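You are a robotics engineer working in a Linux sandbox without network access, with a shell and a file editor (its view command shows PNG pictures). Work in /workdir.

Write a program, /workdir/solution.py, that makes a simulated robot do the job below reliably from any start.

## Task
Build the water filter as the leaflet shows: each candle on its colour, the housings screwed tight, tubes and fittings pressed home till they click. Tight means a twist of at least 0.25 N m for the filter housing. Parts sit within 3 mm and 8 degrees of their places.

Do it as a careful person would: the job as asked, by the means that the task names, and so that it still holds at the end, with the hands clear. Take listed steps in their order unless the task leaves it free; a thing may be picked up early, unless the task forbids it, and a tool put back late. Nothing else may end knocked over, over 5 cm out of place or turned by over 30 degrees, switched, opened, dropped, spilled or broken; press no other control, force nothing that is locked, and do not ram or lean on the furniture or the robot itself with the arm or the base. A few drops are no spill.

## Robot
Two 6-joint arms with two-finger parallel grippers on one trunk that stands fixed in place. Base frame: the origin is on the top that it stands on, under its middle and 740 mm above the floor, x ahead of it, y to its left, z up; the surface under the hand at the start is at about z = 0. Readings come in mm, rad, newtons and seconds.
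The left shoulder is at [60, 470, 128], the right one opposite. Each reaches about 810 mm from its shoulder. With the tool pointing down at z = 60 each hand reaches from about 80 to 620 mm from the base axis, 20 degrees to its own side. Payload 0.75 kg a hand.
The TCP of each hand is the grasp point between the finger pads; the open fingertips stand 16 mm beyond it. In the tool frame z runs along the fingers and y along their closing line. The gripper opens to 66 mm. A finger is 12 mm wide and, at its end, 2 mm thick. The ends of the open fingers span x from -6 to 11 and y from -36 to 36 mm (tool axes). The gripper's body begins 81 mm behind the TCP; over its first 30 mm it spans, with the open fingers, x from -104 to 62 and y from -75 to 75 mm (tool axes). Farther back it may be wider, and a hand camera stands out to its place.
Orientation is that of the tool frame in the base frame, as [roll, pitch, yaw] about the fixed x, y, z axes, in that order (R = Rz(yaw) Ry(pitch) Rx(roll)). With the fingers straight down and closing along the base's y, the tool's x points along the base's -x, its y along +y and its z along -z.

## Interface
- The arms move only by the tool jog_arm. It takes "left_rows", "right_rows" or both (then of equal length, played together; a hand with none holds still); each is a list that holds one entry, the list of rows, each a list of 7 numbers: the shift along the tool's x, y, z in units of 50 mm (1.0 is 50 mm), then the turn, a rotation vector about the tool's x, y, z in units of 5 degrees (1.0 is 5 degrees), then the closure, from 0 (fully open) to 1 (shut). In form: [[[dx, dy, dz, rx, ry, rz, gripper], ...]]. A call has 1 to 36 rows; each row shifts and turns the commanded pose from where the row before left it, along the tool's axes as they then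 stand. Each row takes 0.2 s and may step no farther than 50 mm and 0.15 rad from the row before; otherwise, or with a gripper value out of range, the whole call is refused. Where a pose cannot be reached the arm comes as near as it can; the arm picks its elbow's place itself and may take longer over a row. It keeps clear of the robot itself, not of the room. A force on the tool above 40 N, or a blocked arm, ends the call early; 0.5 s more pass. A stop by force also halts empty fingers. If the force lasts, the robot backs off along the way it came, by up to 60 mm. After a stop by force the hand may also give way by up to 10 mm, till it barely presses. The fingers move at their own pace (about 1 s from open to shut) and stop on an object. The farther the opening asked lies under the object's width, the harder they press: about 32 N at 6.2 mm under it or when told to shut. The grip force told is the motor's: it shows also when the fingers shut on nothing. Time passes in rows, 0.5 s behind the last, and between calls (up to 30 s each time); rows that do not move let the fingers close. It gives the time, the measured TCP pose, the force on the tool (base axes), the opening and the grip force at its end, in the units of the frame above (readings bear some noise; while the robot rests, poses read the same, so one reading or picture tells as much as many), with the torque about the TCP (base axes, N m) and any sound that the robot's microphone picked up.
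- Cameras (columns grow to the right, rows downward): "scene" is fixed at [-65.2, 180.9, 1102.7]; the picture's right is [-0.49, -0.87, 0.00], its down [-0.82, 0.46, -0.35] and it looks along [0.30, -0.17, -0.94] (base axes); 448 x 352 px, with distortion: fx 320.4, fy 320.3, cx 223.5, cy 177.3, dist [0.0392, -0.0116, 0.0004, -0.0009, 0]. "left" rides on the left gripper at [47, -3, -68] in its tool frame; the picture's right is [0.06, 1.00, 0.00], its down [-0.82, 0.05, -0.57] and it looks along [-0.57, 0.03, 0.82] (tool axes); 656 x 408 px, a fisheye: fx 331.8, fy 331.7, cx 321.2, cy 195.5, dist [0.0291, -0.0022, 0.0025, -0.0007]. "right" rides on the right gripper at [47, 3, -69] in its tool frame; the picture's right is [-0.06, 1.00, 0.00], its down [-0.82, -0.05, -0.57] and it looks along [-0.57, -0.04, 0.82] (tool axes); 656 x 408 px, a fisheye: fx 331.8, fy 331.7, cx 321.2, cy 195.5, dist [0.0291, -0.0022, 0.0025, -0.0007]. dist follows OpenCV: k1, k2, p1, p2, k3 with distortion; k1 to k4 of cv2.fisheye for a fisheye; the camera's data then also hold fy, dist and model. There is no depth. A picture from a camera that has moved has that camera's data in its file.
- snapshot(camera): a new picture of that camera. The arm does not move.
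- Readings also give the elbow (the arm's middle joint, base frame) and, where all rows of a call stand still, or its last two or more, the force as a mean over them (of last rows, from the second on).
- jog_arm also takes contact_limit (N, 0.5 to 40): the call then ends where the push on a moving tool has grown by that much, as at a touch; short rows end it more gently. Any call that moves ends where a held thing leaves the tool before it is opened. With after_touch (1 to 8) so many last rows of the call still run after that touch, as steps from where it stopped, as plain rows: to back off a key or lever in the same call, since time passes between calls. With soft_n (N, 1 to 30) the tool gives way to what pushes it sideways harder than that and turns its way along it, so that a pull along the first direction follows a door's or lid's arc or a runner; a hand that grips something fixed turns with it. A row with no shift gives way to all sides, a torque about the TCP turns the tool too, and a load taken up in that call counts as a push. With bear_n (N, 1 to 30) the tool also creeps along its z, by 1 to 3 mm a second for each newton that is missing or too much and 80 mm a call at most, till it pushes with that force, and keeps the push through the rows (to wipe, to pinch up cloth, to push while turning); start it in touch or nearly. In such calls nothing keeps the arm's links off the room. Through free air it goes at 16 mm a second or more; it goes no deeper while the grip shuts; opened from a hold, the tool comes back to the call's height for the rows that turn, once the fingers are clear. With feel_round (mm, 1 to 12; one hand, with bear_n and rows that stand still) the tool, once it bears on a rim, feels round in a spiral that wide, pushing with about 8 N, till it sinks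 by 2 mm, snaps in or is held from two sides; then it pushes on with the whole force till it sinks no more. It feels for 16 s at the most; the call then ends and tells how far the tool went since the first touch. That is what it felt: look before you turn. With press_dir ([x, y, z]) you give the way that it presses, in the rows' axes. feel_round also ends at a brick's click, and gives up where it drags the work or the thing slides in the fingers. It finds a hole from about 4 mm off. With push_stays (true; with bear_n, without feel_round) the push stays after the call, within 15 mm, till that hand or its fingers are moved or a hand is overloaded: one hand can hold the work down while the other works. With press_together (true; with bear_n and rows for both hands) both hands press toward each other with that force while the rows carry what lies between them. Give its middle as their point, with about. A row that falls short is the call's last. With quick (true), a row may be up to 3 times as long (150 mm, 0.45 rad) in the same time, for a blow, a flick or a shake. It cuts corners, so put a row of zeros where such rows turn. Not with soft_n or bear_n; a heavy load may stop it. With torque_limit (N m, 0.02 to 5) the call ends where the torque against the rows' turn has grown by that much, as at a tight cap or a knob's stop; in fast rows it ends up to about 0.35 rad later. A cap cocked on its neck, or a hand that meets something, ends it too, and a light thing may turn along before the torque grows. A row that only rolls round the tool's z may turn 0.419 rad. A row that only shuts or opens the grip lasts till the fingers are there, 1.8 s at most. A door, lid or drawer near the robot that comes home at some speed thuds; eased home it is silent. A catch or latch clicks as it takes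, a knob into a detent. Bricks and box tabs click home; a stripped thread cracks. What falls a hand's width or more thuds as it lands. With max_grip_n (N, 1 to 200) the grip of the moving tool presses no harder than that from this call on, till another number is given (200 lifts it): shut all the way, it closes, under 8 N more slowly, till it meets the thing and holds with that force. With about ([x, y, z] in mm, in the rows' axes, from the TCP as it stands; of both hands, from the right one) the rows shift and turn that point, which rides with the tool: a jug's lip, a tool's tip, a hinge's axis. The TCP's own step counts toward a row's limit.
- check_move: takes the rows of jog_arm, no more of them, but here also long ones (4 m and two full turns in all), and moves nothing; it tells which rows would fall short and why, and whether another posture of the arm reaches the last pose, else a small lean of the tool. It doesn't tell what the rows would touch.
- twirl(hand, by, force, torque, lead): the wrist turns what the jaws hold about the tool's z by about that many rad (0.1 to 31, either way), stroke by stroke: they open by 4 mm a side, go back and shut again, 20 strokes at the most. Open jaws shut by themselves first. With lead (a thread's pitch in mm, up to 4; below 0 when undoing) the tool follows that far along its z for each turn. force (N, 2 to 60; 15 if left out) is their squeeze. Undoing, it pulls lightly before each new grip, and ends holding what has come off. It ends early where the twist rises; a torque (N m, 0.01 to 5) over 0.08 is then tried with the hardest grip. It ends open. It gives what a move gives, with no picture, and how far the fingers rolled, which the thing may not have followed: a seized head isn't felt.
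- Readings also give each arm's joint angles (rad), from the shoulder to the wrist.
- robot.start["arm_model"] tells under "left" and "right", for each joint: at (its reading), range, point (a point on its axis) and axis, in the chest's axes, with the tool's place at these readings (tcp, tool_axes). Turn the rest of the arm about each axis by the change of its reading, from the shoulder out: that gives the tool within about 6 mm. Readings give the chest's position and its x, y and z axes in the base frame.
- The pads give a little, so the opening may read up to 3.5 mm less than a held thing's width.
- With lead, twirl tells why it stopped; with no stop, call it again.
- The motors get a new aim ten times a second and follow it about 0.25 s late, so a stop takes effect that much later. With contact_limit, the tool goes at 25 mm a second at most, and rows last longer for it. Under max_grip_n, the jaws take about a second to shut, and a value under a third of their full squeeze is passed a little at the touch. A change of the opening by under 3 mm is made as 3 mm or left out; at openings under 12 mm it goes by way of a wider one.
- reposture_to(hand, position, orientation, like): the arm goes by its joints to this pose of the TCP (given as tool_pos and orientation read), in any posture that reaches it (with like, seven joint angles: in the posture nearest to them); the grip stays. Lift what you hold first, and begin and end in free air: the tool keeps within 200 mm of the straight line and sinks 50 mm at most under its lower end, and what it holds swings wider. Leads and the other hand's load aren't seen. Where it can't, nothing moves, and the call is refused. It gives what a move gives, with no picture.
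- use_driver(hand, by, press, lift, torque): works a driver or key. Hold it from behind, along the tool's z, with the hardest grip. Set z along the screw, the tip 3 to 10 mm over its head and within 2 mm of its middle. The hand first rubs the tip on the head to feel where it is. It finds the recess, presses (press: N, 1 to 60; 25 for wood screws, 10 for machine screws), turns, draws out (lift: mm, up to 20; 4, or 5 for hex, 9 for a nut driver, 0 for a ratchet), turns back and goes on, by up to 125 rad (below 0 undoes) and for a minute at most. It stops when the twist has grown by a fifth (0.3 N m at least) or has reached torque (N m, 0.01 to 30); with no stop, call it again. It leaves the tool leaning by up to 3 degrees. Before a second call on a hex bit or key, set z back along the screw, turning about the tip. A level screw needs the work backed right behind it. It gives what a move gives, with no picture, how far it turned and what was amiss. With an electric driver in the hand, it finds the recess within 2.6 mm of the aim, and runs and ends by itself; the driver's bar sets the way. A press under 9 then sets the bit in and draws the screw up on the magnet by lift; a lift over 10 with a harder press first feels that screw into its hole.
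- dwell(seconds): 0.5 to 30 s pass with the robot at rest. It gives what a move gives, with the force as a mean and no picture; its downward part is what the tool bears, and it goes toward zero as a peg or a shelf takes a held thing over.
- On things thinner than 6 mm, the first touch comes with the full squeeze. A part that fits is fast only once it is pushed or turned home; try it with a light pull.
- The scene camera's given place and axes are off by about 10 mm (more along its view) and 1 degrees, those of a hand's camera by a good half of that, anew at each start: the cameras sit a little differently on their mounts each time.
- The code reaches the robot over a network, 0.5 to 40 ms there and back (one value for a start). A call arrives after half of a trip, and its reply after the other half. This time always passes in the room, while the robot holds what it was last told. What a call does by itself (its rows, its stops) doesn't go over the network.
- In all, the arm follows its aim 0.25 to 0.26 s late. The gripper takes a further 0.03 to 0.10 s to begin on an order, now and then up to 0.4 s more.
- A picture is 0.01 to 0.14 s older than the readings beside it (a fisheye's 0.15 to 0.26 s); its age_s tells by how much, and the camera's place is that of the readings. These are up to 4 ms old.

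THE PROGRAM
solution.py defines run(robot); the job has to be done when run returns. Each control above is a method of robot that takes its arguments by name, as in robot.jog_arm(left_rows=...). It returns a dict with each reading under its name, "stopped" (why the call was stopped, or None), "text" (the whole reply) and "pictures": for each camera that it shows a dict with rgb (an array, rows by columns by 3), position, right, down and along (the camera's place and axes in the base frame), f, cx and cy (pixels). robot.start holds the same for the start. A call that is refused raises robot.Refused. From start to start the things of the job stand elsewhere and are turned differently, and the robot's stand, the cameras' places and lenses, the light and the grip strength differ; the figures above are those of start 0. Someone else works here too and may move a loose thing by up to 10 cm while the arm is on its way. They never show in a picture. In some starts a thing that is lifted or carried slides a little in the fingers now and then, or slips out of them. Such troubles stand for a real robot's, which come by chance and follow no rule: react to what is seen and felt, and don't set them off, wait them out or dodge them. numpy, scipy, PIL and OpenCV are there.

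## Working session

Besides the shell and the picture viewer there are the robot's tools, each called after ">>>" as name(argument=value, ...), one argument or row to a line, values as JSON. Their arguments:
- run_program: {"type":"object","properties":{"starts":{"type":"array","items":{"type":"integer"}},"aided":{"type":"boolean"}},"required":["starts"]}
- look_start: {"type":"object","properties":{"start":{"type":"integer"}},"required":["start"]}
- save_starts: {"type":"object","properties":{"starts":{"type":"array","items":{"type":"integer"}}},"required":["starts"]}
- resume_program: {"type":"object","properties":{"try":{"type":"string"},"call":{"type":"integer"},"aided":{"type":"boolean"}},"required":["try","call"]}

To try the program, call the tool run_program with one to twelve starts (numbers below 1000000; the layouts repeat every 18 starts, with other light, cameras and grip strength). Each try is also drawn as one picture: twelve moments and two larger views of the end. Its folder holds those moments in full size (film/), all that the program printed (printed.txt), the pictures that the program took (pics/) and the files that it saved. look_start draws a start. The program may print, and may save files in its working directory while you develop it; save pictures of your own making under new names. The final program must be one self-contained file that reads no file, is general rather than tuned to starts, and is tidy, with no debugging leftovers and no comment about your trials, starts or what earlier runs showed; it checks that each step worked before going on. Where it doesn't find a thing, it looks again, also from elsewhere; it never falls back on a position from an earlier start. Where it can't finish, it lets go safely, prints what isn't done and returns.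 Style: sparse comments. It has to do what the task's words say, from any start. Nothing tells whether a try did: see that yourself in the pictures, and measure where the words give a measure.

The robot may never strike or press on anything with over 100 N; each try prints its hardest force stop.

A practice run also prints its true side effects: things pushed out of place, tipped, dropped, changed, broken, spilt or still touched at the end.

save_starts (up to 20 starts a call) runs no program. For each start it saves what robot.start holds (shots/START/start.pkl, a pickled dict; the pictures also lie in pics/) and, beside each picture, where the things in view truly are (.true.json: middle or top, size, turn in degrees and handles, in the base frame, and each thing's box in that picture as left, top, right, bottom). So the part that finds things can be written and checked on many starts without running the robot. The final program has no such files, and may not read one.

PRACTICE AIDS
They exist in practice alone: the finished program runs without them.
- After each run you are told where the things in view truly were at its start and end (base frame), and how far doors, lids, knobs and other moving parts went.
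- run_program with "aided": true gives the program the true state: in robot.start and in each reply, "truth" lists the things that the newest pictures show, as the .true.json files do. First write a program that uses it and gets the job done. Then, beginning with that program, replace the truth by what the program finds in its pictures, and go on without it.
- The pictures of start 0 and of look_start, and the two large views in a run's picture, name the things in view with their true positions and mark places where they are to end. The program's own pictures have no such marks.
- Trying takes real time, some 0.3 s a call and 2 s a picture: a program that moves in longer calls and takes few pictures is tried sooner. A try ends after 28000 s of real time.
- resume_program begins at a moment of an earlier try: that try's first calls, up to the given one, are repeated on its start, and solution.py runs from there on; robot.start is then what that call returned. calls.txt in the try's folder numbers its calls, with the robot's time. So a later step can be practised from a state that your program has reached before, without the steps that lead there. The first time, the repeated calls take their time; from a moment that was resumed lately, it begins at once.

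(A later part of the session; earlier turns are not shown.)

View /workdir/v/a.png

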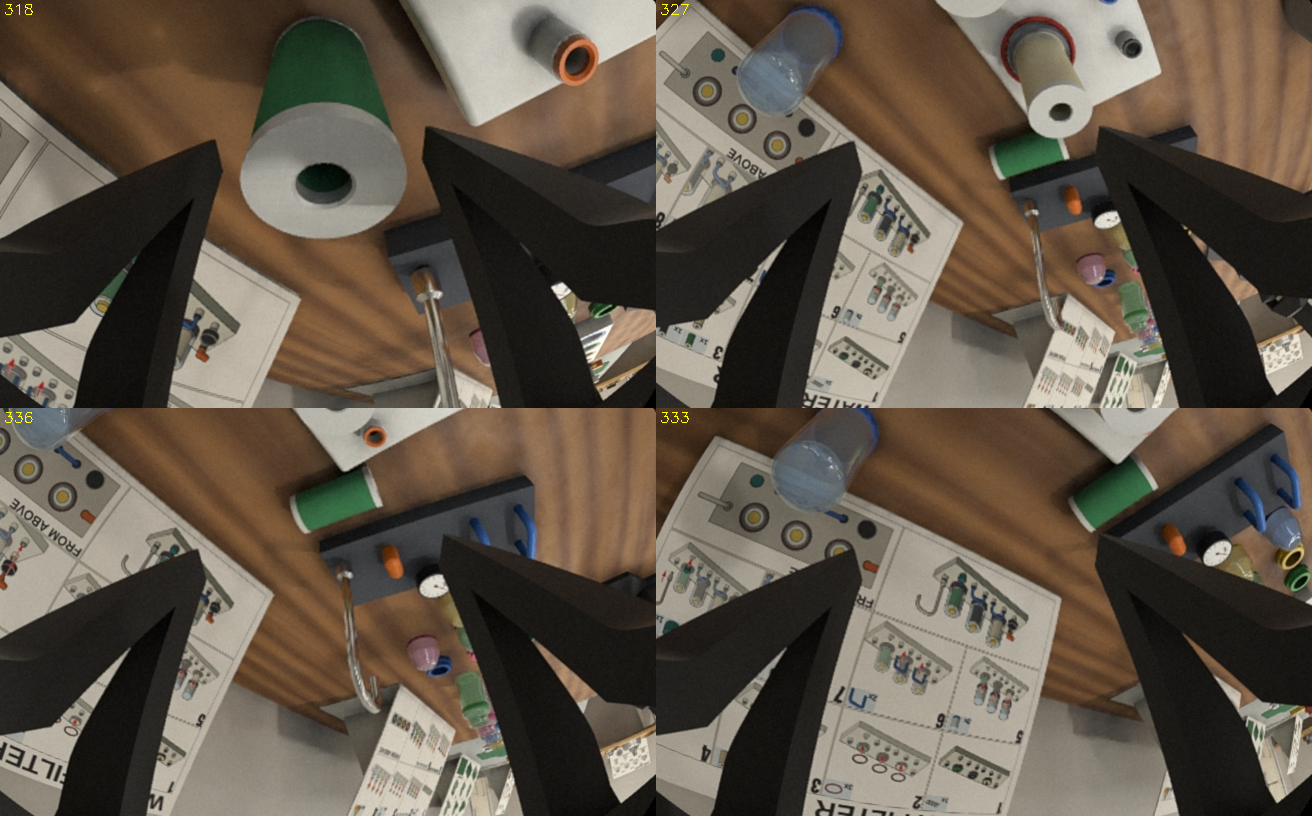

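```bash
cd /workdir && wc -l src/*.py *.py && cat src/a_vision.py
```

```text
   345 src/a_vision.py
   142 src/b_kit.py
   201 src/c_arm.py
    96 src/d_calib.py
   246 src/e_room.py
   447 src/f_job.py
    41 base.py
    10 build.py
    57 dev.py
    43 dry.py
     5 ed.py
    21 exp.py
     5 exp2.py
    74 exp_mech.py
    29 geo.py
    13 mont.py
    47 off.py
    40 shape.py
  1480 sol.py
  1555 solution.py
     9 t1.py
     7 t10.py
     7 t11.py
    15 t2.py
    63 t3.py
    19 t4.py
    30 t5.py
    24 t6.py
     8 t7.py
     9 t8.py
    51 t9.py
    54 vis.py
  5193 total
"""Builds the three-stage water filter in the order of its leaflet."""
from collections import namedtuple
from copy import copy
from itertools import product

import cv2
import numpy as np
from scipy.optimize import least_squares
from scipy.spatial.transform import Rotation

UP = np.array([0., 0., 1.])


class Trouble(Exception):
    pass


# ---------------------------------------------------------------- geometry

def pose(R=None, p=None):
    T = np.eye(4)
    if R is not None:
        T[:3, :3] = R
    if p is not None:
        T[:3, 3] = p
    return T


def shift(x=0., y=0., z=0.):
    return pose(p=[x, y, z])


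def rot(v):
    return cv2.Rodrigues(np.asarray(v, float))[0]


def turn(axis, degrees):
    return pose(rot(np.eye(3)['xyz'.index(axis)] * np.radians(degrees)))


def inv(T):
    return pose(T[:3, :3].T, -T[:3, :3].T @ T[:3, 3])


def rotvec(R):
    return Rotation.from_matrix(R).as_rotvec()


def from_vec(x):
    return pose(rot(x[3:]), x[:3])


def to_vec(T):
    return np.r_[T[:3, 3], rotvec(T[:3, :3])]


def apply(T, points):
    return np.asarray(points, float) @ T[:3, :3].T + T[:3, 3]


def unit(v):
    return v / (np.linalg.norm(v, axis=-1, keepdims=True) + 1e-12)


def yaw_of(T):
    return np.degrees(np.arctan2(T[1, 0] - T[0, 1], T[0, 0] + T[1, 1]))


def tilt_of(T):
    return np.degrees(np.arccos(np.clip(T[2, 2], -1, 1)))


def upright(p, yaw=0.):
    return pose(p=p) @ turn('z', yaw)


def spread(mm, degrees):
    return np.r_[np.broadcast_to(mm, 3), np.radians(np.broadcast_to(degrees, 3))].astype(float)


def ramp(x, a, b):
    return np.clip((x - a) / (b - a), 0, 1)


# ---------------------------------------------------------------- pictures

def tint(colours, name):
    """How well white-balanced colours match a named material, from 0 to 1."""
    if name is None:
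        return np.ones(colours.shape[:-1], np.float32)
    flat = np.maximum(colours, 1e-3).astype(np.float32).reshape(-1, 1, 3)
    h, s, v = np.moveaxis(cv2.cvtColor(flat, cv2.COLOR_RGB2HSV).reshape(colours.shape), -1, 0)
    hue, sat, val = TINTS[name]
    fit = 1. if hue is None else ramp(np.abs((h - hue[0] + 180) % 360 - 180), hue[1] + hue[2], hue[1])
    for x, edges in ((s, sat), (v, val)):
        for none, full in edges:
            fit = fit * ramp(x, none, full)
    return fit


TINTS = {
    'blue': ((218, 18, 8), [(.25, .5)], [(.12, .2)]),
    'green': ((135, 25, 8), [(.2, .4)], [(.08, .15)]),
    'teal': ((180, 16, 8), [(.25, .45)], [(.08, .15)]),
    'cream': ((42, 10, 8), [(.08, .17), (.48, .38)], [(.35, .5)]),
    'yellow': ((45, 8, 5), [(.55, .7)], [(.25, .4)]),
    'orange': ((19, 6, 4), [(.62, .74)], [(.15, .28)]),
    'glass': ((215, 25, 15), [(.02, .1), (.55, .45)], [(.3, .42)]),
    'red': ((2, 10, 8), [(.35, .55)], [(.2, .32)]),
    'wood': ((27, 8, 8), [(.25, .4)], [(.12, .2)]),
    'black': (None, [(.4, .25)], [(.42, .3)]),
    'dark': (None, [], [(.4, .28)]),
    'grey': (None, [(.25, .14)], [(.3, .42)]),
    'white': (None, [(.2, .1)], [(.45, .65)]),
}

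Edge = namedtuple('Edge', 'points tangents outward inner outer')
Fit = namedtuple('Fit', 'T hits tried')


def line(a, b, outward, n, inner, outer=None):
    a, b = np.array(a, float), np.array(b, float)
    points = a + np.linspace(0, 1, n)[:, None] * (b - a)
    return Edge(points, np.tile(unit(b - a), (n, 1)), np.tile(np.array(outward, float), (n, 1)), inner, outer)


def circle(centre, radius, n, inner, outer=None, hole=False):
    a = np.arange(n) * 2 * np.pi / n
    out = np.c_[np.cos(a), np.sin(a), 0 * a]
    return Edge(centre + radius * out, np.cross(UP, out), -out if hole else out, inner, outer)


def keep(edge, chosen):
    return Edge(*(field[chosen] for field in edge[:3]), *edge[3:])


def facing(edge, eye):
    return (edge.outward * unit(eye - edge.points)).sum(1)


def far(edge, eye, limit=.05):
    return keep(edge, facing(edge, eye) < limit)


def near(edge, eye, limit=.05):
    return keep(edge, facing(edge, eye) > limit)


def flanks(path, radius, eye, inner, outer=None):
    """The two outlines of a round bar that runs along path."""
    path = np.asarray(path, float)
    along = unit(np.gradient(path, axis=0))
    sight = eye - path
    across = sight - (sight * along).sum(1)[:, None] * along
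    k = np.minimum(radius / np.linalg.norm(across, axis=1), 1)[:, None]
    clear = (np.linalg.norm(across, axis=1) > .25 * np.linalg.norm(sight, axis=1)) & (k[:, 0] < .95)
    edges = []
    for side in (-1, 1):
        out = k * unit(across) + side * np.sqrt(1 - k * k) * unit(np.cross(along, across))
        edges.append(keep(Edge(path + radius * out, along, out, inner, outer), clear))
    return edges


def post(z0, z1, n, x=0., y=0.):
    return np.c_[np.full(n, x), np.full(n, y), np.linspace(z0, z1, n)]


def bend(y, z, radius, first, last, n=8):
    a = np.radians(np.linspace(first, last, n))
    return np.c_[0 * a, y + radius * np.cos(a), z + radius * np.sin(a)]


def lathe(*profile):
    """Points on a round solid, from (radius, height) pairs."""
    return np.concatenate([circle([0, 0, z], radius, 60, None).points for radius, z in profile])


def outline(points, eye, n, inner, outer=None):
    """The outline of a convex solid."""
    middle = points.mean(0)
    ahead = unit(middle - eye)
    right = unit(np.cross(ahead, np.eye(3)[np.abs(ahead).argmin()]))
    flat = (points - eye) @ np.c_[right, np.cross(ahead, right)] / ((points - eye) @ ahead)[:, None]
    hull = cv2.convexHull(1000 * flat.astype(np.float32), returnPoints=False)[:, 0]
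    hull = np.r_[hull, hull[0]]
    run = np.r_[0, np.linalg.norm(np.diff(flat[hull], axis=0), axis=1).cumsum()]
    share, k = np.modf(np.interp((np.arange(n) + .5) / n * run[-1], run, np.arange(len(run))))
    a, b = points[hull[k.astype(int)]], points[hull[k.astype(int) + 1]]
    spots = a + share[:, None] * (b - a)
    out = unit(np.cross(b - a, spots - eye))
    return Edge(spots, unit(b - a), out * np.sign((out * (spots - middle)).sum(1))[:, None], inner, outer)


def placed(model, T):
    back, R = inv(T), T[:3, :3].T
    return lambda eye: [Edge(apply(T, e.points), e.tangents @ R, e.outward @ R, *e[3:]) for e in model(apply(back, eye))]


def finger_model(width):
    def model(eye):
        edges = []
        for s in (-1, 1):
            y = width / 2
            front, back = np.array([8.66, s * (y - .24), 14.76]), np.array([-1.18, s * (y - .24), 14.76])
            root, rim, ridge = np.array([-21.17, s * (y + 5.36), -40]), front + [0, s * 1.97, 0], [15.54, s * (y + 17), -20]
            edges += [line(.85 * front + .15 * back, .15 * front + .85 * back, [0, -s, 1], 12, 'dark'),
                      line(.95 * back + .05 * root, root, [-1, -s, 0], 30, 'dark'),
                      line(.95 * rim + .05 * np.array(ridge), ridge, [1, s, 1], 30, 'dark')]
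        return edges
    return model


class Picture:
    """A hand camera's picture, with the camera's place in the room and in the tool."""

    def __init__(self, data, tool, mount, width):
        self.data, self.tool, self.mount, self.width = data, tool, mount, width
        rgb = data['rgb'].astype(np.float32)
        smooth = cv2.GaussianBlur(rgb, (0, 0), 1.5)
        low = smooth.min(2)
        white = np.median(smooth[low >= np.percentile(low, 96)], 0)
        white = np.clip(white / white[1], [.9, 1, .84], [1.14, 1, 1.04]) * np.clip(white[1], 165, 240)
        self.img = cv2.GaussianBlur(rgb / white.astype(np.float32), (0, 0), .7)
        self.free = np.ones(low.shape, np.uint8)
        self.free[:4], self.free[-4:], self.free[:, :4], self.free[:, -4:] = 0, 0, 0, 0
        self.screens = []

    @property
    def camera(self):
        return self.tool @ self.mount

    def behind(self, posts):
        """The same picture, without what these posts hide."""
        picture = copy(self)
        picture.screens = posts
        return picture

    def mask_fingers(self):
        for s in (-1, 1):
            y = self.width / 2
            corners = np.array([(9.5, y - 1, 15.3), (-1.8, y - 1, 15.3), (-34, y + 8, -75), (-34, y + 90, -75), (30, y + 60, -68),
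                                (24, y + 45, -38), (19, y + 21, -24), (9.5, y + 2.3, 15.3)]) * [1, s, 1]
            outline = np.concatenate([np.linspace(a, b, 12) for a, b in zip(corners, np.roll(corners, -1, 0))])
            cv2.fillPoly(self.free, [self.project(apply(inv(self.mount), outline)).round().astype(np.int32)], 0)

    def project(self, P):
        d = self.data
        r = np.hypot(P[..., 0], P[..., 1]) + 1e-9
        angle = np.arctan2(r, P[..., 2])
        k = angle * np.polyval([*d['dist'][::-1], 1], np.minimum(angle, 1.6) ** 2) / r
        return np.stack([d['f'] * P[..., 0] * k + d['cx'], d['fy'] * P[..., 1] * k + d['cy']], -1)

    def on_level(self, uv, z):
        """Where the sight lines through these pixels meet the level z."""
        d = self.data
        xy = (np.asarray(uv, float) - [d['cx'], d['cy']]) / [d['f'], d['fy']]
        angle = bent = np.linalg.norm(xy, axis=-1, keepdims=True) + 1e-9
        for _ in range(6):
            angle = bent / np.polyval([*d['dist'][::-1], 1], angle ** 2)
        C = self.camera
        ray = np.concatenate([np.sin(angle) * xy / bent, np.cos(angle)], -1) @ C[:3, :3].T
        return C[:3, 3] + ray * (z - C[2, 3]) / np.minimum(ray[..., 2:], -1e-3)

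    def sample(self, uv):
        grid = uv.reshape(len(uv), -1, 2).astype(np.float32)
        return cv2.remap(self.img, grid, None, cv2.INTER_CUBIC, borderMode=cv2.BORDER_REPLICATE).reshape(*uv.shape[:-1], 3)

    def shows(self, Pc):
        """Which points, given in the camera's frame, are neither masked nor behind a known post."""
        uv = self.project(Pc)
        h, w = self.free.shape
        ok = (self.free[np.clip(uv[:, 1], 0, h - 1).astype(int), np.clip(uv[:, 0], 0, w - 1).astype(int)] > 0) & (Pc[:, 2] > 15)
        if len(self.screens):
            C, (x, y, radius, z0, z1) = self.camera, np.transpose(self.screens)
            dx, dy, dz = (C[:3, :3] @ Pc.T + 1e-9)[..., None]
            x, y = x - C[0, 3], y - C[1, 3]
            t0, t1 = np.sort([(z0 - C[2, 3]) / dz, (z1 - C[2, 3]) / dz], 0).clip(0, 1)
            t = np.clip((dx * x + dy * y) / (dx * dx + dy * dy), t0, t1)
            ok &= ((t1 <= t0) | (np.hypot(t * dx - x, t * dy - y) > radius)).all(1)
        return ok

    def blobs(self, name, least=25):
        """The pixels of each patch of a material."""
        mask = ((tint(self.img, name) > .5) & (self.free > 0)).astype(np.uint8)
        count, labels, stats, _ = cv2.connectedComponentsWithStats(mask)
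        return [np.argwhere(labels == i)[:, ::-1] for i in range(1, count) if stats[i, 4] >= least]

    def plan_view(self, z):
        """The picture as seen from above on the level z, 2 mm a pixel: colours, validity and each pixel's place."""
        C = self.camera
        span = 2 * np.arange(-int(.75 * (C[2, 3] - z)) - 20, int(.75 * (C[2, 3] - z)) + 21)
        spots = np.stack([*np.meshgrid(C[0, 3] + span, C[1, 3] + span), np.full((len(span),) * 2, z)], -1)
        local = apply(inv(C), spots)
        return self.sample(self.project(local)), self.shows(local.reshape(-1, 3)).reshape(len(span), -1), spots

    def trace(self, T, edge, reach):
        """Looks across an edge, placed by T in the camera's frame, for where it really is."""
        edge = keep(edge, self.shows(apply(T, edge.points)))
        if not len(edge.points):
            return np.zeros((0, 3)), np.zeros((0, 2)), np.zeros((0, 2)), 0
        uv = self.project(apply(T, edge.points))
        along = unit(self.project(apply(T, edge.points + .3 * edge.tangents)) - uv)
        normal = along[:, ::-1] * [-1, 1]
        outward = self.project(apply(T, edge.points + .3 * edge.outward)) - uv
        normal *= np.where((normal * outward).sum(1) < 0, -1, 1)[:, None]
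        gap = 4
        steps = np.arange(-int(2 * reach) - gap - 1, int(2 * reach) + gap + 2) * .5
        grid = uv[:, None] + steps[None, :, None] * normal[:, None]
        colours = sum(self.sample(grid + k * along[:, None]) for k in (-1, 0, 1)) / 3
        slope = np.linalg.norm(colours[:, 2:] - colours[:, :-2], axis=2)[:, gap - 1:1 - gap]
        inside = tint(colours, edge.inner)
        match = inside[:, :-2 * gap] * tint(colours, edge.outer)[:, 2 * gap:]
        if edge.inner:
            match = match * (1 - inside[:, 2 * gap:])
        steps = steps[gap:-gap]
        peak = (slope[:, 1:-1] >= slope[:, 2:]) & (slope[:, 1:-1] > slope[:, :-2])
        score = peak * match[:, 1:-1] * np.sqrt(slope[:, 1:-1]) * (1 - .4 * (steps[1:-1] / reach) ** 2)
        i, j = np.arange(len(uv)), score.argmax(1) + 1
        before, top, after = slope[i, j - 1], slope[i, j], slope[i, j + 1]
        offset = steps[j] + .25 * (before - after) / np.minimum(before - 2 * top + after, -1e-6)
        ok = (score[i, j - 1] > 0) & (match[i, j] > .25) & (top > .025)
        return edge.points[ok], (uv + offset[:, None] * normal)[ok], normal[ok], len(uv)


def fit(views, T0, sigma, reaches=(12, 6, 3, 2), start=None):
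    """Fits a pose near T0 to the edges of views: (picture, camera pose, model) each."""
    x = np.zeros(6) if start is None else to_vec(inv(T0) @ start)
    for reach in reaches:
        found, tried = [], 0
        for picture, camera, model in views:
            T = inv(camera) @ T0 @ from_vec(x)
            traces = [picture.trace(T, edge, reach) for edge in model(inv(T)[:3, 3])]
            found.append((picture, inv(camera) @ T0, *(np.concatenate([t[k] for t in traces]) for k in range(3))))
            tried += sum(t[3] for t in traces)

        def misses(x):
            D = from_vec(x)
            return np.concatenate([((p.project(apply(T @ D, P)) - uv) * n).sum(1) for p, T, P, uv, n in found])

        for scale in (reach / 2, reach / 3, reach / 4, reach / 4):
            r = misses(x)
            J = np.array([(misses(x + 1e-5 * e) - r) * 1e5 for e in np.eye(6)]).T
            w = 1 / (1 + (r / scale) ** 2) / max(1., reach / 4) ** 2
            x = x - np.linalg.solve(J.T @ (J * w[:, None]) + np.diag(sigma ** -2.), J.T @ (w * r) + x / sigma ** 2)
    return Fit(T0 @ from_vec(x), int((np.abs(misses(x)) < 1).sum()), tried)
```

```bash
cd /workdir && cat src/b_kit.py
```

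```text
# ---------------------------------------------------------------- the kit

PLATE, DISC, COLLET = 30., 44., 47.8
NEAR_ROW, LEAFLET = -66.9, 425.
BOSSES = {'cream': 90., 'black': 0., 'green': -90.}
COLLETS = [(NEAR_ROW, y, 'blue') for y in (70, 20, -20, -70)] + [(NEAR_ROW, 120, 'black'), (0, 147.9, 'orange')]
HEAD_POSTS = ([(0, y, 23.5, PLATE, DISC) for y in BOSSES.values()] + [(0, y, 6, DISC, 56) for y in BOSSES.values()] +
              [(x, y, 8, PLATE, COLLET) for x, y, _ in COLLETS] + [(0, -147.9, 8, PLATE, COLLET), (NEAR_ROW, -120, 3, PLATE, 46)])


def head_model(eye):
    edges = [circle([0, y, DISC], 19.9, 48, colour, 'grey') for colour, y in BOSSES.items()]
    edges += [far(circle([x, y, COLLET], 7.88, 28, colour, 'grey'), eye, .1) for x, y, colour in COLLETS]
    edges.append(far(circle([0, -147.9, COLLET], 5.3, 20, 'grey', 'dark', hole=True), eye, .1))
    x0, x1, y, z = -89.9, 39.33, 169.65, DISC - 15.83
    sides = [([x0, -y + 6, z], [x0, y - 6, z], [-1, 0, 0], 60), ([x1, -y + 6, z], [x1, y - 6, z], [1, 0, 0], 60),
             ([x0 + 6, y, z], [x1 - 6, y, z], [0, 1, 0], 30), ([x0 + 6, -y, z], [x1 - 6, -y, z], [0, -1, 0], 30)]
    return edges + [far(line(*side, 'white', 'wood'), eye, 0) for side in sides]


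def ring_model(eye):
    return flanks(circle([0, 0, 2], 26.2, 60, None).points, 2, eye, 'red')


def candle_model(colour):
    return lambda eye: [far(circle([0, 0, 75], 19.1, 60, 'white'), eye, 0), near(circle([0, 0, 70.2], 18.8, 60, None, colour), eye, .1),
                        circle([0, 0, 75], 6.3, 30, 'white', hole=True), *flanks(post(10, 66, 16), 18.5, eye, colour),
                        near(circle([0, 0, 5], 18.5, 60, colour), eye, .08)]


def bung_model(eye):
    return [outline(lathe((12, 8.9), (12, 16), (11.6, 17)), eye, 70, 'yellow')]


def housing_model(eye):
    return [near(circle([0, 0, 0], 28.2, 90, 'blue'), eye, .02),
            outline(lathe((27.2, 14), (27.2, 88), (26, 92), (12, 100)), eye, 120, None)]


TUBE = np.r_[post(22, 37, 8, y=25), bend(15, 38, 10, 0, 90), np.linspace([0, 13, 48], [0, -13, 48], 12),
             bend(-15, 38, 10, 90, 180), post(37, 22, 8, y=-25)]


def tube_model(eye):
    return flanks(TUBE, 4.76, eye, 'blue')


def gauge_model(eye):
    return [circle([0, 0, 42], 18.3, 90, 'white', 'dark'), near(circle([0, 0, 26.7], 20, 60, None), eye, .05)]


def elbow_model(eye):
    barrel = apply(shift(z=33) @ turn('x', -90), lathe((7.5, 4), (7.5, 19.5), (6.5, 22)))
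    return [outline(lathe((8, 21.6), (8, 39), (6.1, 41)), eye, 60, 'orange'), outline(barrel, eye, 60, 'orange')]


def knob_model(eye):
    return [far(circle([0, 0, 19.5], 13, 70, 'teal'), eye, 0), near(circle([0, 0, 0], 13, 40, None), eye, 0)]


SPOUT = np.r_[post(42, 134, 24), bend(24, 136, 24, 180, 90, 12), bend(46, 136, 24, 90, 0, 12), post(133, 122, 4, y=70)]


def spout_model(eye):
    return flanks(SPOUT, 4.2, eye, None) + flanks(post(22, 34, 6), 7.5, eye, None)


def disc(outer, inner=0.):
    return lambda x, y: np.maximum(np.hypot(x, y) - outer, inner - np.hypot(x, y) if inner else -outer)


def bar(y0, y1, radius):
    return lambda x, y: np.hypot(x, y - np.clip(y, y0, y1)) - radius


def cloud(points, radius):
    return [(x, y, radius, z - radius, z + radius) for x, y, z in points]


# A part's frame lies at the middle of its foot. rest: that foot's height where the part is kept. mark: the material, the height
# and the shape of its top. posts: upright cylinders (x, y, radius, bottom, top) that it fills.
Kind = namedtuple('Kind', 'count model rest mark yaws posts')
KINDS = {
    'ring': Kind(3, ring_model, 16., ('red', 2, disc(28.5, 23.8)), [0], [(0, 0, 28, 0, 4)]),
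    **{colour + ' candle': Kind(1, candle_model(colour), 0., ('white', 75, disc(18.5, 5.9)), [0], [(0, 0, 18.5, 0, 75)]) for colour in BOSSES},
    'bung': Kind(3, bung_model, 5., ('yellow', 14, disc(12.5)), [0], [(0, 0, 12, 0, 17)]),
    'housing': Kind(3, housing_model, 0., ('glass', 88, disc(27)), [0], [(0, 0, 28, 0, 100)]),
    'tube': Kind(2, tube_model, 5., ('blue', 48, bar(-22, 22, 5)), range(-90, 90, 15), cloud(TUBE[::3], 5)),
    'gauge': Kind(1, gauge_model, 5., ('white', 42, disc(18.3)), [0], [(0, 0, 20, 0, 42)]),
    'elbow': Kind(1, elbow_model, 4., ('orange', 33, bar(0, 15, 8)), range(-180, 180, 30), [(0, 0, 8, 0, 41), (0, 15, 8, 25, 41)]),
    'knob': Kind(1, knob_model, 0., ('teal', 12, disc(14)), [0], [(0, 0, 13.5, 0, 20)]),
    'spout': Kind(1, spout_model, 4., None, [0], cloud(np.r_[post(5, 35, 4), SPOUT[::2]], 6)),
}


def candidates(picture, kind):
    """Poses at which the picture shows the top of such a part."""
    colour, height, shape = kind.mark
    colours, seen, spots = picture.plan_view(kind.rest + height)
    match = (tint(colours, colour) * seen).astype(np.float32)
    x, y = np.meshgrid(*[np.arange(-34., 35, 2)] * 2)
    scores = []
    for yaw in np.radians(kind.yaws):
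        gap = shape(x * np.cos(yaw) + y * np.sin(yaw), y * np.cos(yaw) - x * np.sin(yaw))
        inside, beside = gap < 0, (gap > 1) & (gap < 6)
        beside = beside / np.maximum(np.hypot(x, y), 3) ** 2
        scores.append(cv2.filter2D(match, -1, inside / inside.sum() - beside / beside.sum()))
    best, which, found = np.max(scores, 0), np.argmax(scores, 0), []
    while best.max() > .38 and len(found) < 7:
        peak = np.unravel_index(best.argmax(), best.shape)
        found.append(upright(spots[peak] - height * UP, kind.yaws[which[peak]]))
        best[np.linalg.norm(spots - spots[peak], axis=-1) < 30] = 0
    return found


def refine(picture, kind, T, sigma=spread((8, 8, 2), (.5, .5, 10)), reaches=(10, 6, 3, 2)):
    return fit([(picture, picture.camera, kind.model)], T, sigma, reaches)


def find_border(pictures, heading, beyond, longest):
    """The nearest straight end of the wooden top toward a heading: a frame with x across it, and its seen length."""
    way, points = turn('z', heading)[:3, 0], []
    for picture in pictures:
        colours, seen, spots = picture.plan_view(0.)
        wood, pale = (seen & (tint(colours, name) > .4) for name in ('wood', 'grey'))
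        step = -np.round(way[1::-1]).astype(int)
        ends = wood & ~np.roll(wood, step, (0, 1)) & np.roll(pale, 8 * step, (0, 1)) & (spots @ way > beyond)
        points.append(spots[ends])
    points, lines = np.concatenate(points), []
    for yaw in heading + np.arange(-25, 25.1, 1):
        x, y, _ = apply(turn('z', -yaw), points).T
        for level in np.unique(np.round(x / 4) * 4):
            along = np.unique(np.round(y[np.abs(x - level) < 4] / 4)) * 4
            if len(along) > 35:
                along = max((along[(along >= first) & (along < first + longest)] for first in along), key=len)
                lines.append((len(along) - .15 * level / np.cos(np.radians(yaw - heading)), yaw, level, along[1], along[-2]))
    if not lines:
        return None, 0
    _, yaw, level, first, last = max(lines)
    return turn('z', yaw) @ shift(level, (first + last) / 2), last - first
```

```bash
cd /workdir && cat src/c_arm.py src/d_calib.py
```

```text
# ---------------------------------------------------------------- the arms

JOINTS = [0, 1, 3, 4, 5, 6]
DOWN = pose(np.diag([-1., 1., -1.]))
OPEN = 66.
PLAY = np.array([5., 8., 8., 4., 2., 5.]) / 1000
STIFFNESS = np.array([320., 320., 320., 55., 55., 55.]) * 1000


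def hand_at(p, yaw=0., lean=0., bank=0.):
    """Fingers down; lean swings them ahead about their closing line, bank swings them sideways."""
    return upright(p, yaw) @ turn('x', bank) @ turn('y', -lean) @ DOWN


class Arm:
    def __init__(self, robot, side):
        self.robot, self.side = robot, side
        start = robot.start
        model = start['arm_model'][side]
        self.axes = unit(np.array(model['axis'], float)[JOINTS])
        self.points = np.array(model['point'], float)[JOINTS] + start['chest position']
        self.zero = np.array(model['at'])[JOINTS]
        self.limits = np.array(model['range'])[JOINTS]
        self.home = pose(Rotation.from_matrix(np.array(model['tool_axes']).T).as_matrix(),
                         np.add(model['tcp'], start['chest position']))
        self.offsets, self.base, self.slack = np.zeros(6), np.zeros(3), np.zeros(6)
        self.heard = ''
        self.read(start)
        self.closure = 1 - min(self.width / OPEN, 1.)
        shot = start['pictures'][side]
        axes = Rotation.from_matrix(np.array([shot['right'], shot['down'], shot['along']]).T).as_matrix()
        self.mount = inv(self.tool) @ pose(axes, shot['position'])

    def links(self, q):
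        T, axes, points = np.eye(4), [], []
        for axis, point, angle in zip(self.axes, self.points, q - self.zero):
            axes.append(T[:3, :3] @ axis)
            points.append(apply(T, point))
            R = rot(axis * angle)
            T = T @ pose(R, point - R @ point)
        return T @ self.home, np.array(axes), np.array(points)

    def chain(self, q):
        T, axes, points = self.links(q)
        return T, np.c_[np.cross(axes, T[:3, 3] - points), axes].T

    def bones(self, q):
        """The crook of the upper arm, and points along the forearm."""
        _, axes, points = self.links(q)
        crook = points[1] + .98 * rot(-.2 * axes[1]) @ (points[2] - points[1])
        return np.r_[[crook], np.linspace(points[2], points[4], 5)]

    def solve(self, T, q):
        for _ in range(40):
            now, J = self.chain(q)
            miss = np.r_[T[:3, 3] - now[:3, 3], 200 * rotvec(T[:3, :3] @ now[:3, :3].T)]
            if np.abs(miss).max() < .005:
                return q
            J[3:] *= 200
            step = np.linalg.solve(J.T @ J + 4 * np.eye(6), J.T @ miss)
            q = q + step * min(1., .5 / np.abs(step).max())
        return None

    def true_pose(self, q):
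        return pose(p=self.base) @ self.chain(q + self.offsets)[0]

    def joints_for(self, T):
        """Joint readings that put the fingers at T, elbow up and wrist unflipped; None if there are none."""
        T = pose(p=-self.base) @ T
        wrist = T[:3, 3] - 200 * T[:3, 2] - self.points[1]
        heading = np.arctan2(wrist[1], wrist[0])
        sign = self.axes[0, 2]
        twist = (heading - np.arctan2(-T[0, 1], T[1, 1]) + np.pi) % (2 * np.pi) - np.pi
        q = self.solve(T, np.array([sign * heading, 0, 1.6, 0, 1.4, sign * twist]))
        if q is None:
            return None
        q = q - self.offsets
        inside = (q > self.limits[:, 0] + .04).all() and (q < self.limits[:, 1] - .04).all()
        return q if inside else None

    def read(self, reply):
        self.reply = reply
        told = pose(Rotation.from_euler('xyz', reply[self.side + '_orientation']).as_matrix(), reply[self.side + '_tool_pos'])
        coarse = np.array(reply[self.side + '_joint angles'])[JOINTS]
        q = self.solve(told, coarse)
        self.q = coarse if q is None or np.abs(q - coarse).max() > .01 else q
        self.width = reply[self.side + '_gripper_width']
        self.force, self.torque = np.array(reply[self.side + '_force']), np.array(reply[self.side + '_torque'])
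        self.heard += reply.get('heard') or ''

    @property
    def tool(self):
        return self.true_pose(self.q)

    def jog(self, rows, **options):
        for k in range(0, len(rows), 36):
            self.read(self.robot.jog_arm(**{self.side + '_rows': [rows[k:k + 36]]}, **options))
            if self.reply['stopped']:
                break
        return self.reply

    def still(self, n):
        return [[0., 0., 0., 0., 0., 0., self.closure]] * n

    def rows(self, A, B, stride):
        way, spin = B[:3, 3] - A[:3, 3], rotvec(A[:3, :3].T @ B[:3, :3])
        n = max(1, int(np.ceil(max(np.linalg.norm(way) / stride, np.linalg.norm(spin) / .14))))
        return [[*map(float, (A[:3, :3] @ rot(spin * k / n)).T @ way / n / 50), *map(float, np.degrees(spin) / n / 5), self.closure]
                for k in range(n)]

    def drive(self, goals, stride, wait=0, **options):
        """Runs through joint goals in straight lines, taking up the play that friction leaves in each joint."""
        before, aim = self.q, self.chain(self.q + self.slack)[0]
        q, slack, rows = self.q, self.slack, []
        for goal in goals:
            (A, _), (B, J) = self.chain(q), self.chain(goal)
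            ending = np.linalg.lstsq(J, np.r_[B[:3, 3] - A[:3, 3], rotvec(B[:3, :3] @ A[:3, :3].T)], rcond=None)[0]
            moves = np.abs(ending) > 4e-4
            slack = np.where(moves, np.sign(ending) * np.maximum(PLAY, np.sign(ending) * slack), slack)
            target = self.chain(goal + slack)[0]
            rows += self.rows(aim, target, stride)
            q, aim = goal, target
        self.jog(rows + self.still(wait), **options)
        ran = np.abs(self.q - before) > .002
        left = np.clip(q + slack - self.q, -1.6 * PLAY, 1.6 * PLAY)
        self.slack = np.where(ran & moves, np.sign(ending) * PLAY, left)
        if self.reply['stopped']:
            self.slack = np.zeros(6)
        return self.reply['stopped']

    def move(self, *path, stride=40., wait=0, **options):
        goals = [self.joints_for(T) for T in path]
        if any(goal is None for goal in goals):
            raise Trouble('a pose is out of reach')
        return self.drive(goals, stride, wait, **options)

    def reach(self, *path, **options):
        if self.move(*path, **options):
            raise Trouble('the %s arm was stopped' % self.side)

    def push(self, rows, **options):
        self.jog(self.still(rows), **options)
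        self.slack = np.zeros(6)

    def bear(self, force, point):
        """Winds the soft joints up so that a point of the tool pushes with this force alone."""
        T, J = self.chain(self.q)
        wanted = np.r_[force + self.force, np.cross(T[:3, :3] @ point, force) + 1000 * self.torque]
        self.jog(self.rows(T, self.chain(self.q + J.T @ wanted / STIFFNESS)[0], 3.))
        self.slack = np.zeros(6)

    def may_go(self, T):
        """Whether the robot lets the hand come down to T, which it may refuse beside its own plinth."""
        inward = (self.points[1] - T[:3, 3]) * [1, 1, 0]
        if np.linalg.norm(inward) > 230:
            return True
        T = pose(p=3 * unit(inward) - 2 * UP) @ T
        goals = [self.joints_for(goal) for goal in (shift(z=200 - T[2, 3]) @ T, T @ shift(z=-50), T)]
        if any(q is None for q in goals):
            return False
        poses = [self.chain(q)[0] for q in (*np.linspace(self.q, goals[0], 4), *goals[1:])]
        rows = [[*map(float, to_vec(inv(a) @ b) / spread(50, 5)), .4] for a, b in zip(poses, poses[1:])]
        return 'fall short' not in self.robot.check_move(**{self.side + '_rows': [rows]})['text']

    def settle(self, T, tip=(0, 0, 15), within=.5, height=1., tries=8):
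        """Brings a point of the tool to where pose T puts it; small errors are left to the finer wrist joints."""
        tip = np.asarray(tip, float)
        for _ in range(tries):
            now = self.tool
            miss = np.r_[apply(T, tip) - apply(now, tip), rotvec(T[:3, :3] @ now[:3, :3].T)]
            if np.hypot(*miss[:2]) < within and abs(miss[2]) < height and np.linalg.norm(miss[3:]) < .015:
                return True
            J = self.chain(self.q + self.offsets)[1]
            J[:3] += np.cross(J[3:].T, now[:3, :3] @ tip).T
            weight = np.array([1, 1, .6 * within / height, 30, 30, 30])
            J, miss = J * weight[:, None], miss * weight
            best = None
            for used in ([3, 4], [3, 4, 5], [0, 3, 4, 5], [1, 3, 4, 5], [2, 3, 4, 5], [1, 2, 3, 4, 5], [0, 1, 2, 3, 4, 5]):
                step = np.zeros(6)
                step[used] = np.linalg.lstsq(J[:, used], miss, rcond=None)[0]
                cost = np.sum((J @ step - miss) ** 2) + np.sum((J[:, used] * .0008) ** 2)
                if best is None or cost < best[0]:
                    best = cost, step
            if self.drive([self.q + best[1]], 10.):
                return False
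        return False

    def grip(self, width, **options):
        self.closure = float(np.clip(1 - width / OPEN, 0, 1))
        self.jog(self.still(2), **options)
        return self.width

    def look(self, masked=True):
        self.jog(self.still(1))
        picture = Picture(self.robot.snapshot(camera=self.side)['pictures'][self.side], self.tool, self.mount, self.width)
        picture.q = self.q
        if masked:
            picture.mask_fingers()
        return picture


# ---------------------------------------------------------------- calibration

def find_head(picture):
    """The filter head, from its green and its cream seat."""
    spots = {colour: [picture.on_level(b.mean(0), DISC) for b in picture.blobs(colour, 120)] for colour in ('green', 'cream')}
    best = Fit(None, 0, 0)
    for green in spots['green']:
        for cream in spots['cream']:
            way = cream - green
            if abs(np.linalg.norm(way) - 180) < 25:
                guess = upright((green + cream) / 2 * [1, 1, 0], np.degrees(np.arctan2(-way[0], way[1])))
                found = fit([(picture, picture.camera, head_model)], guess, spread(20, 6), (20, 12, 6, 3, 2))
                if found.hits > best.hits:
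                    best = found
    return best


def fit_mount(arm, pictures):
    """Where the camera really sits, from the outlines of the fingers."""
    views = [(p, np.eye(4), finger_model(p.width)) for p in pictures]
    given = inv(arm.mount)
    tries = [fit(views, given, spread(8, .5), (24, 12, 6, 3, 2), start=shift(x, y) @ given)
             for x, y in ((0, 0), (6, 0), (-6, 0), (0, 6), (0, -6))]
    best = max(tries, key=lambda f: f.hits)
    if best.hits < .45 * best.tried:
        raise Trouble('the fingers are not seen clearly')
    arm.mount = inv(best.T)


def fit_joints(arm, sightings, head, head_known):
    """Joint offsets that make all sightings of the head agree; returns the head's pose."""
    loose, tight = spread(50, 10), spread(2, .5)
    sure = np.r_[np.radians([1 if head_known else .01, .6, .6, 2, 2, 3]), (2, 2, 3) if head_known else (.01, .01, 3)]

    def misses(x):
        arm.offsets, arm.base = x[:6], x[6:9]
        T = upright([*x[9:11], 0], x[11]) if not head_known else head
        out = [to_vec(inv(arm.true_pose(q) @ arm.mount) @ T @ inv(seen)) / spread(.5, .15) for q, seen in sightings]
        return np.r_[np.ravel(out), x[:9] / sure]

    x = least_squares(misses, np.r_[arm.offsets, arm.base, head[:2, 3], yaw_of(head)], loss='soft_l1', x_scale=[.01] * 6 + [1] * 6).x
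    arm.offsets, arm.base = x[:6], x[6:9]
    return head if head_known else upright([*x[9:11], 0], x[11])


SURVEYS = {
    'right': [((-25, -10, 200), 0, 0, 0), ((-70, -60, 150), 0, 20, 0), ((-10, -110, 160), 80, 0, 0), ((-10, 20, 150), 55, 25, 0),
              ((-30, 80, 160), -50, 0, 0), ((-50, 0, 160), 0, -10, -20)],
    'left': [((-20, 200, 230), -80, 10, 0), ((-50, 130, 205), -70, 28, 0), ((-70, 150, 205), -20, 10, -20), ((-10, 170, 205), -120, 10, 0),
             ((-10, 190, 205), -85, 0, 0)],
}


def calibrate(arm, head=None):
    """Looks at the head and the fingers from several sides to learn the camera's mount and the joints' offsets."""
    known = head is not None
    if not known:
        for spot in ((280, -170, 240), (280, -260, 240), (260, -80, 240), (210, -170, 260), (350, -170, 240)):
            arm.move(hand_at(spot), wait=1)
            found = find_head(arm.look(masked=False))
            if found.hits > 150:
                head = upright(found.T[:3, 3] * [1, 1, 0], yaw_of(found.T))
                break
        else:
            raise Trouble('the filter head is not found')
    pictures = []
    for k, (spot, *angles) in enumerate(SURVEYS[arm.side]):
        T = head @ hand_at(spot, *angles)
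        while arm.joints_for(T) is None and np.linalg.norm(T[:3, 3] - arm.points[1]) > 400:
            T = pose(p=10 * unit((arm.points[1] - T[:3, 3]) * [1, 1, 0])) @ T
        arm.closure = (0., .45, 0., .3, 0., .15)[k]
        arm.move(T, wait=2)
        pictures.append(arm.look(masked=False))
    fit_mount(arm, pictures)
    sightings = []
    for picture in pictures:
        picture.mount = arm.mount
        picture.mask_fingers()
    for _ in range(2):
        sightings = []
        for picture in pictures:
            picture.tool = arm.true_pose(picture.q)
            view = [(picture, picture.camera, head_model)]
            found = fit(view, head, spread(20, 6), (20, 12, 6, 3, 2))
            if found.hits < .6 * found.tried:
                found = max(found, find_head(picture), key=lambda f: f.hits)
            if found.hits > max(110, .5 * found.tried):
                sightings.append((picture.q, inv(picture.camera) @ found.T))
                head = fit_joints(arm, sightings, head, known)
        if len(sightings) == len(pictures):
            break
    if len(sightings) < 3:
        raise Trouble('the %s arm could not be calibrated' % arm.side)
    return head
```

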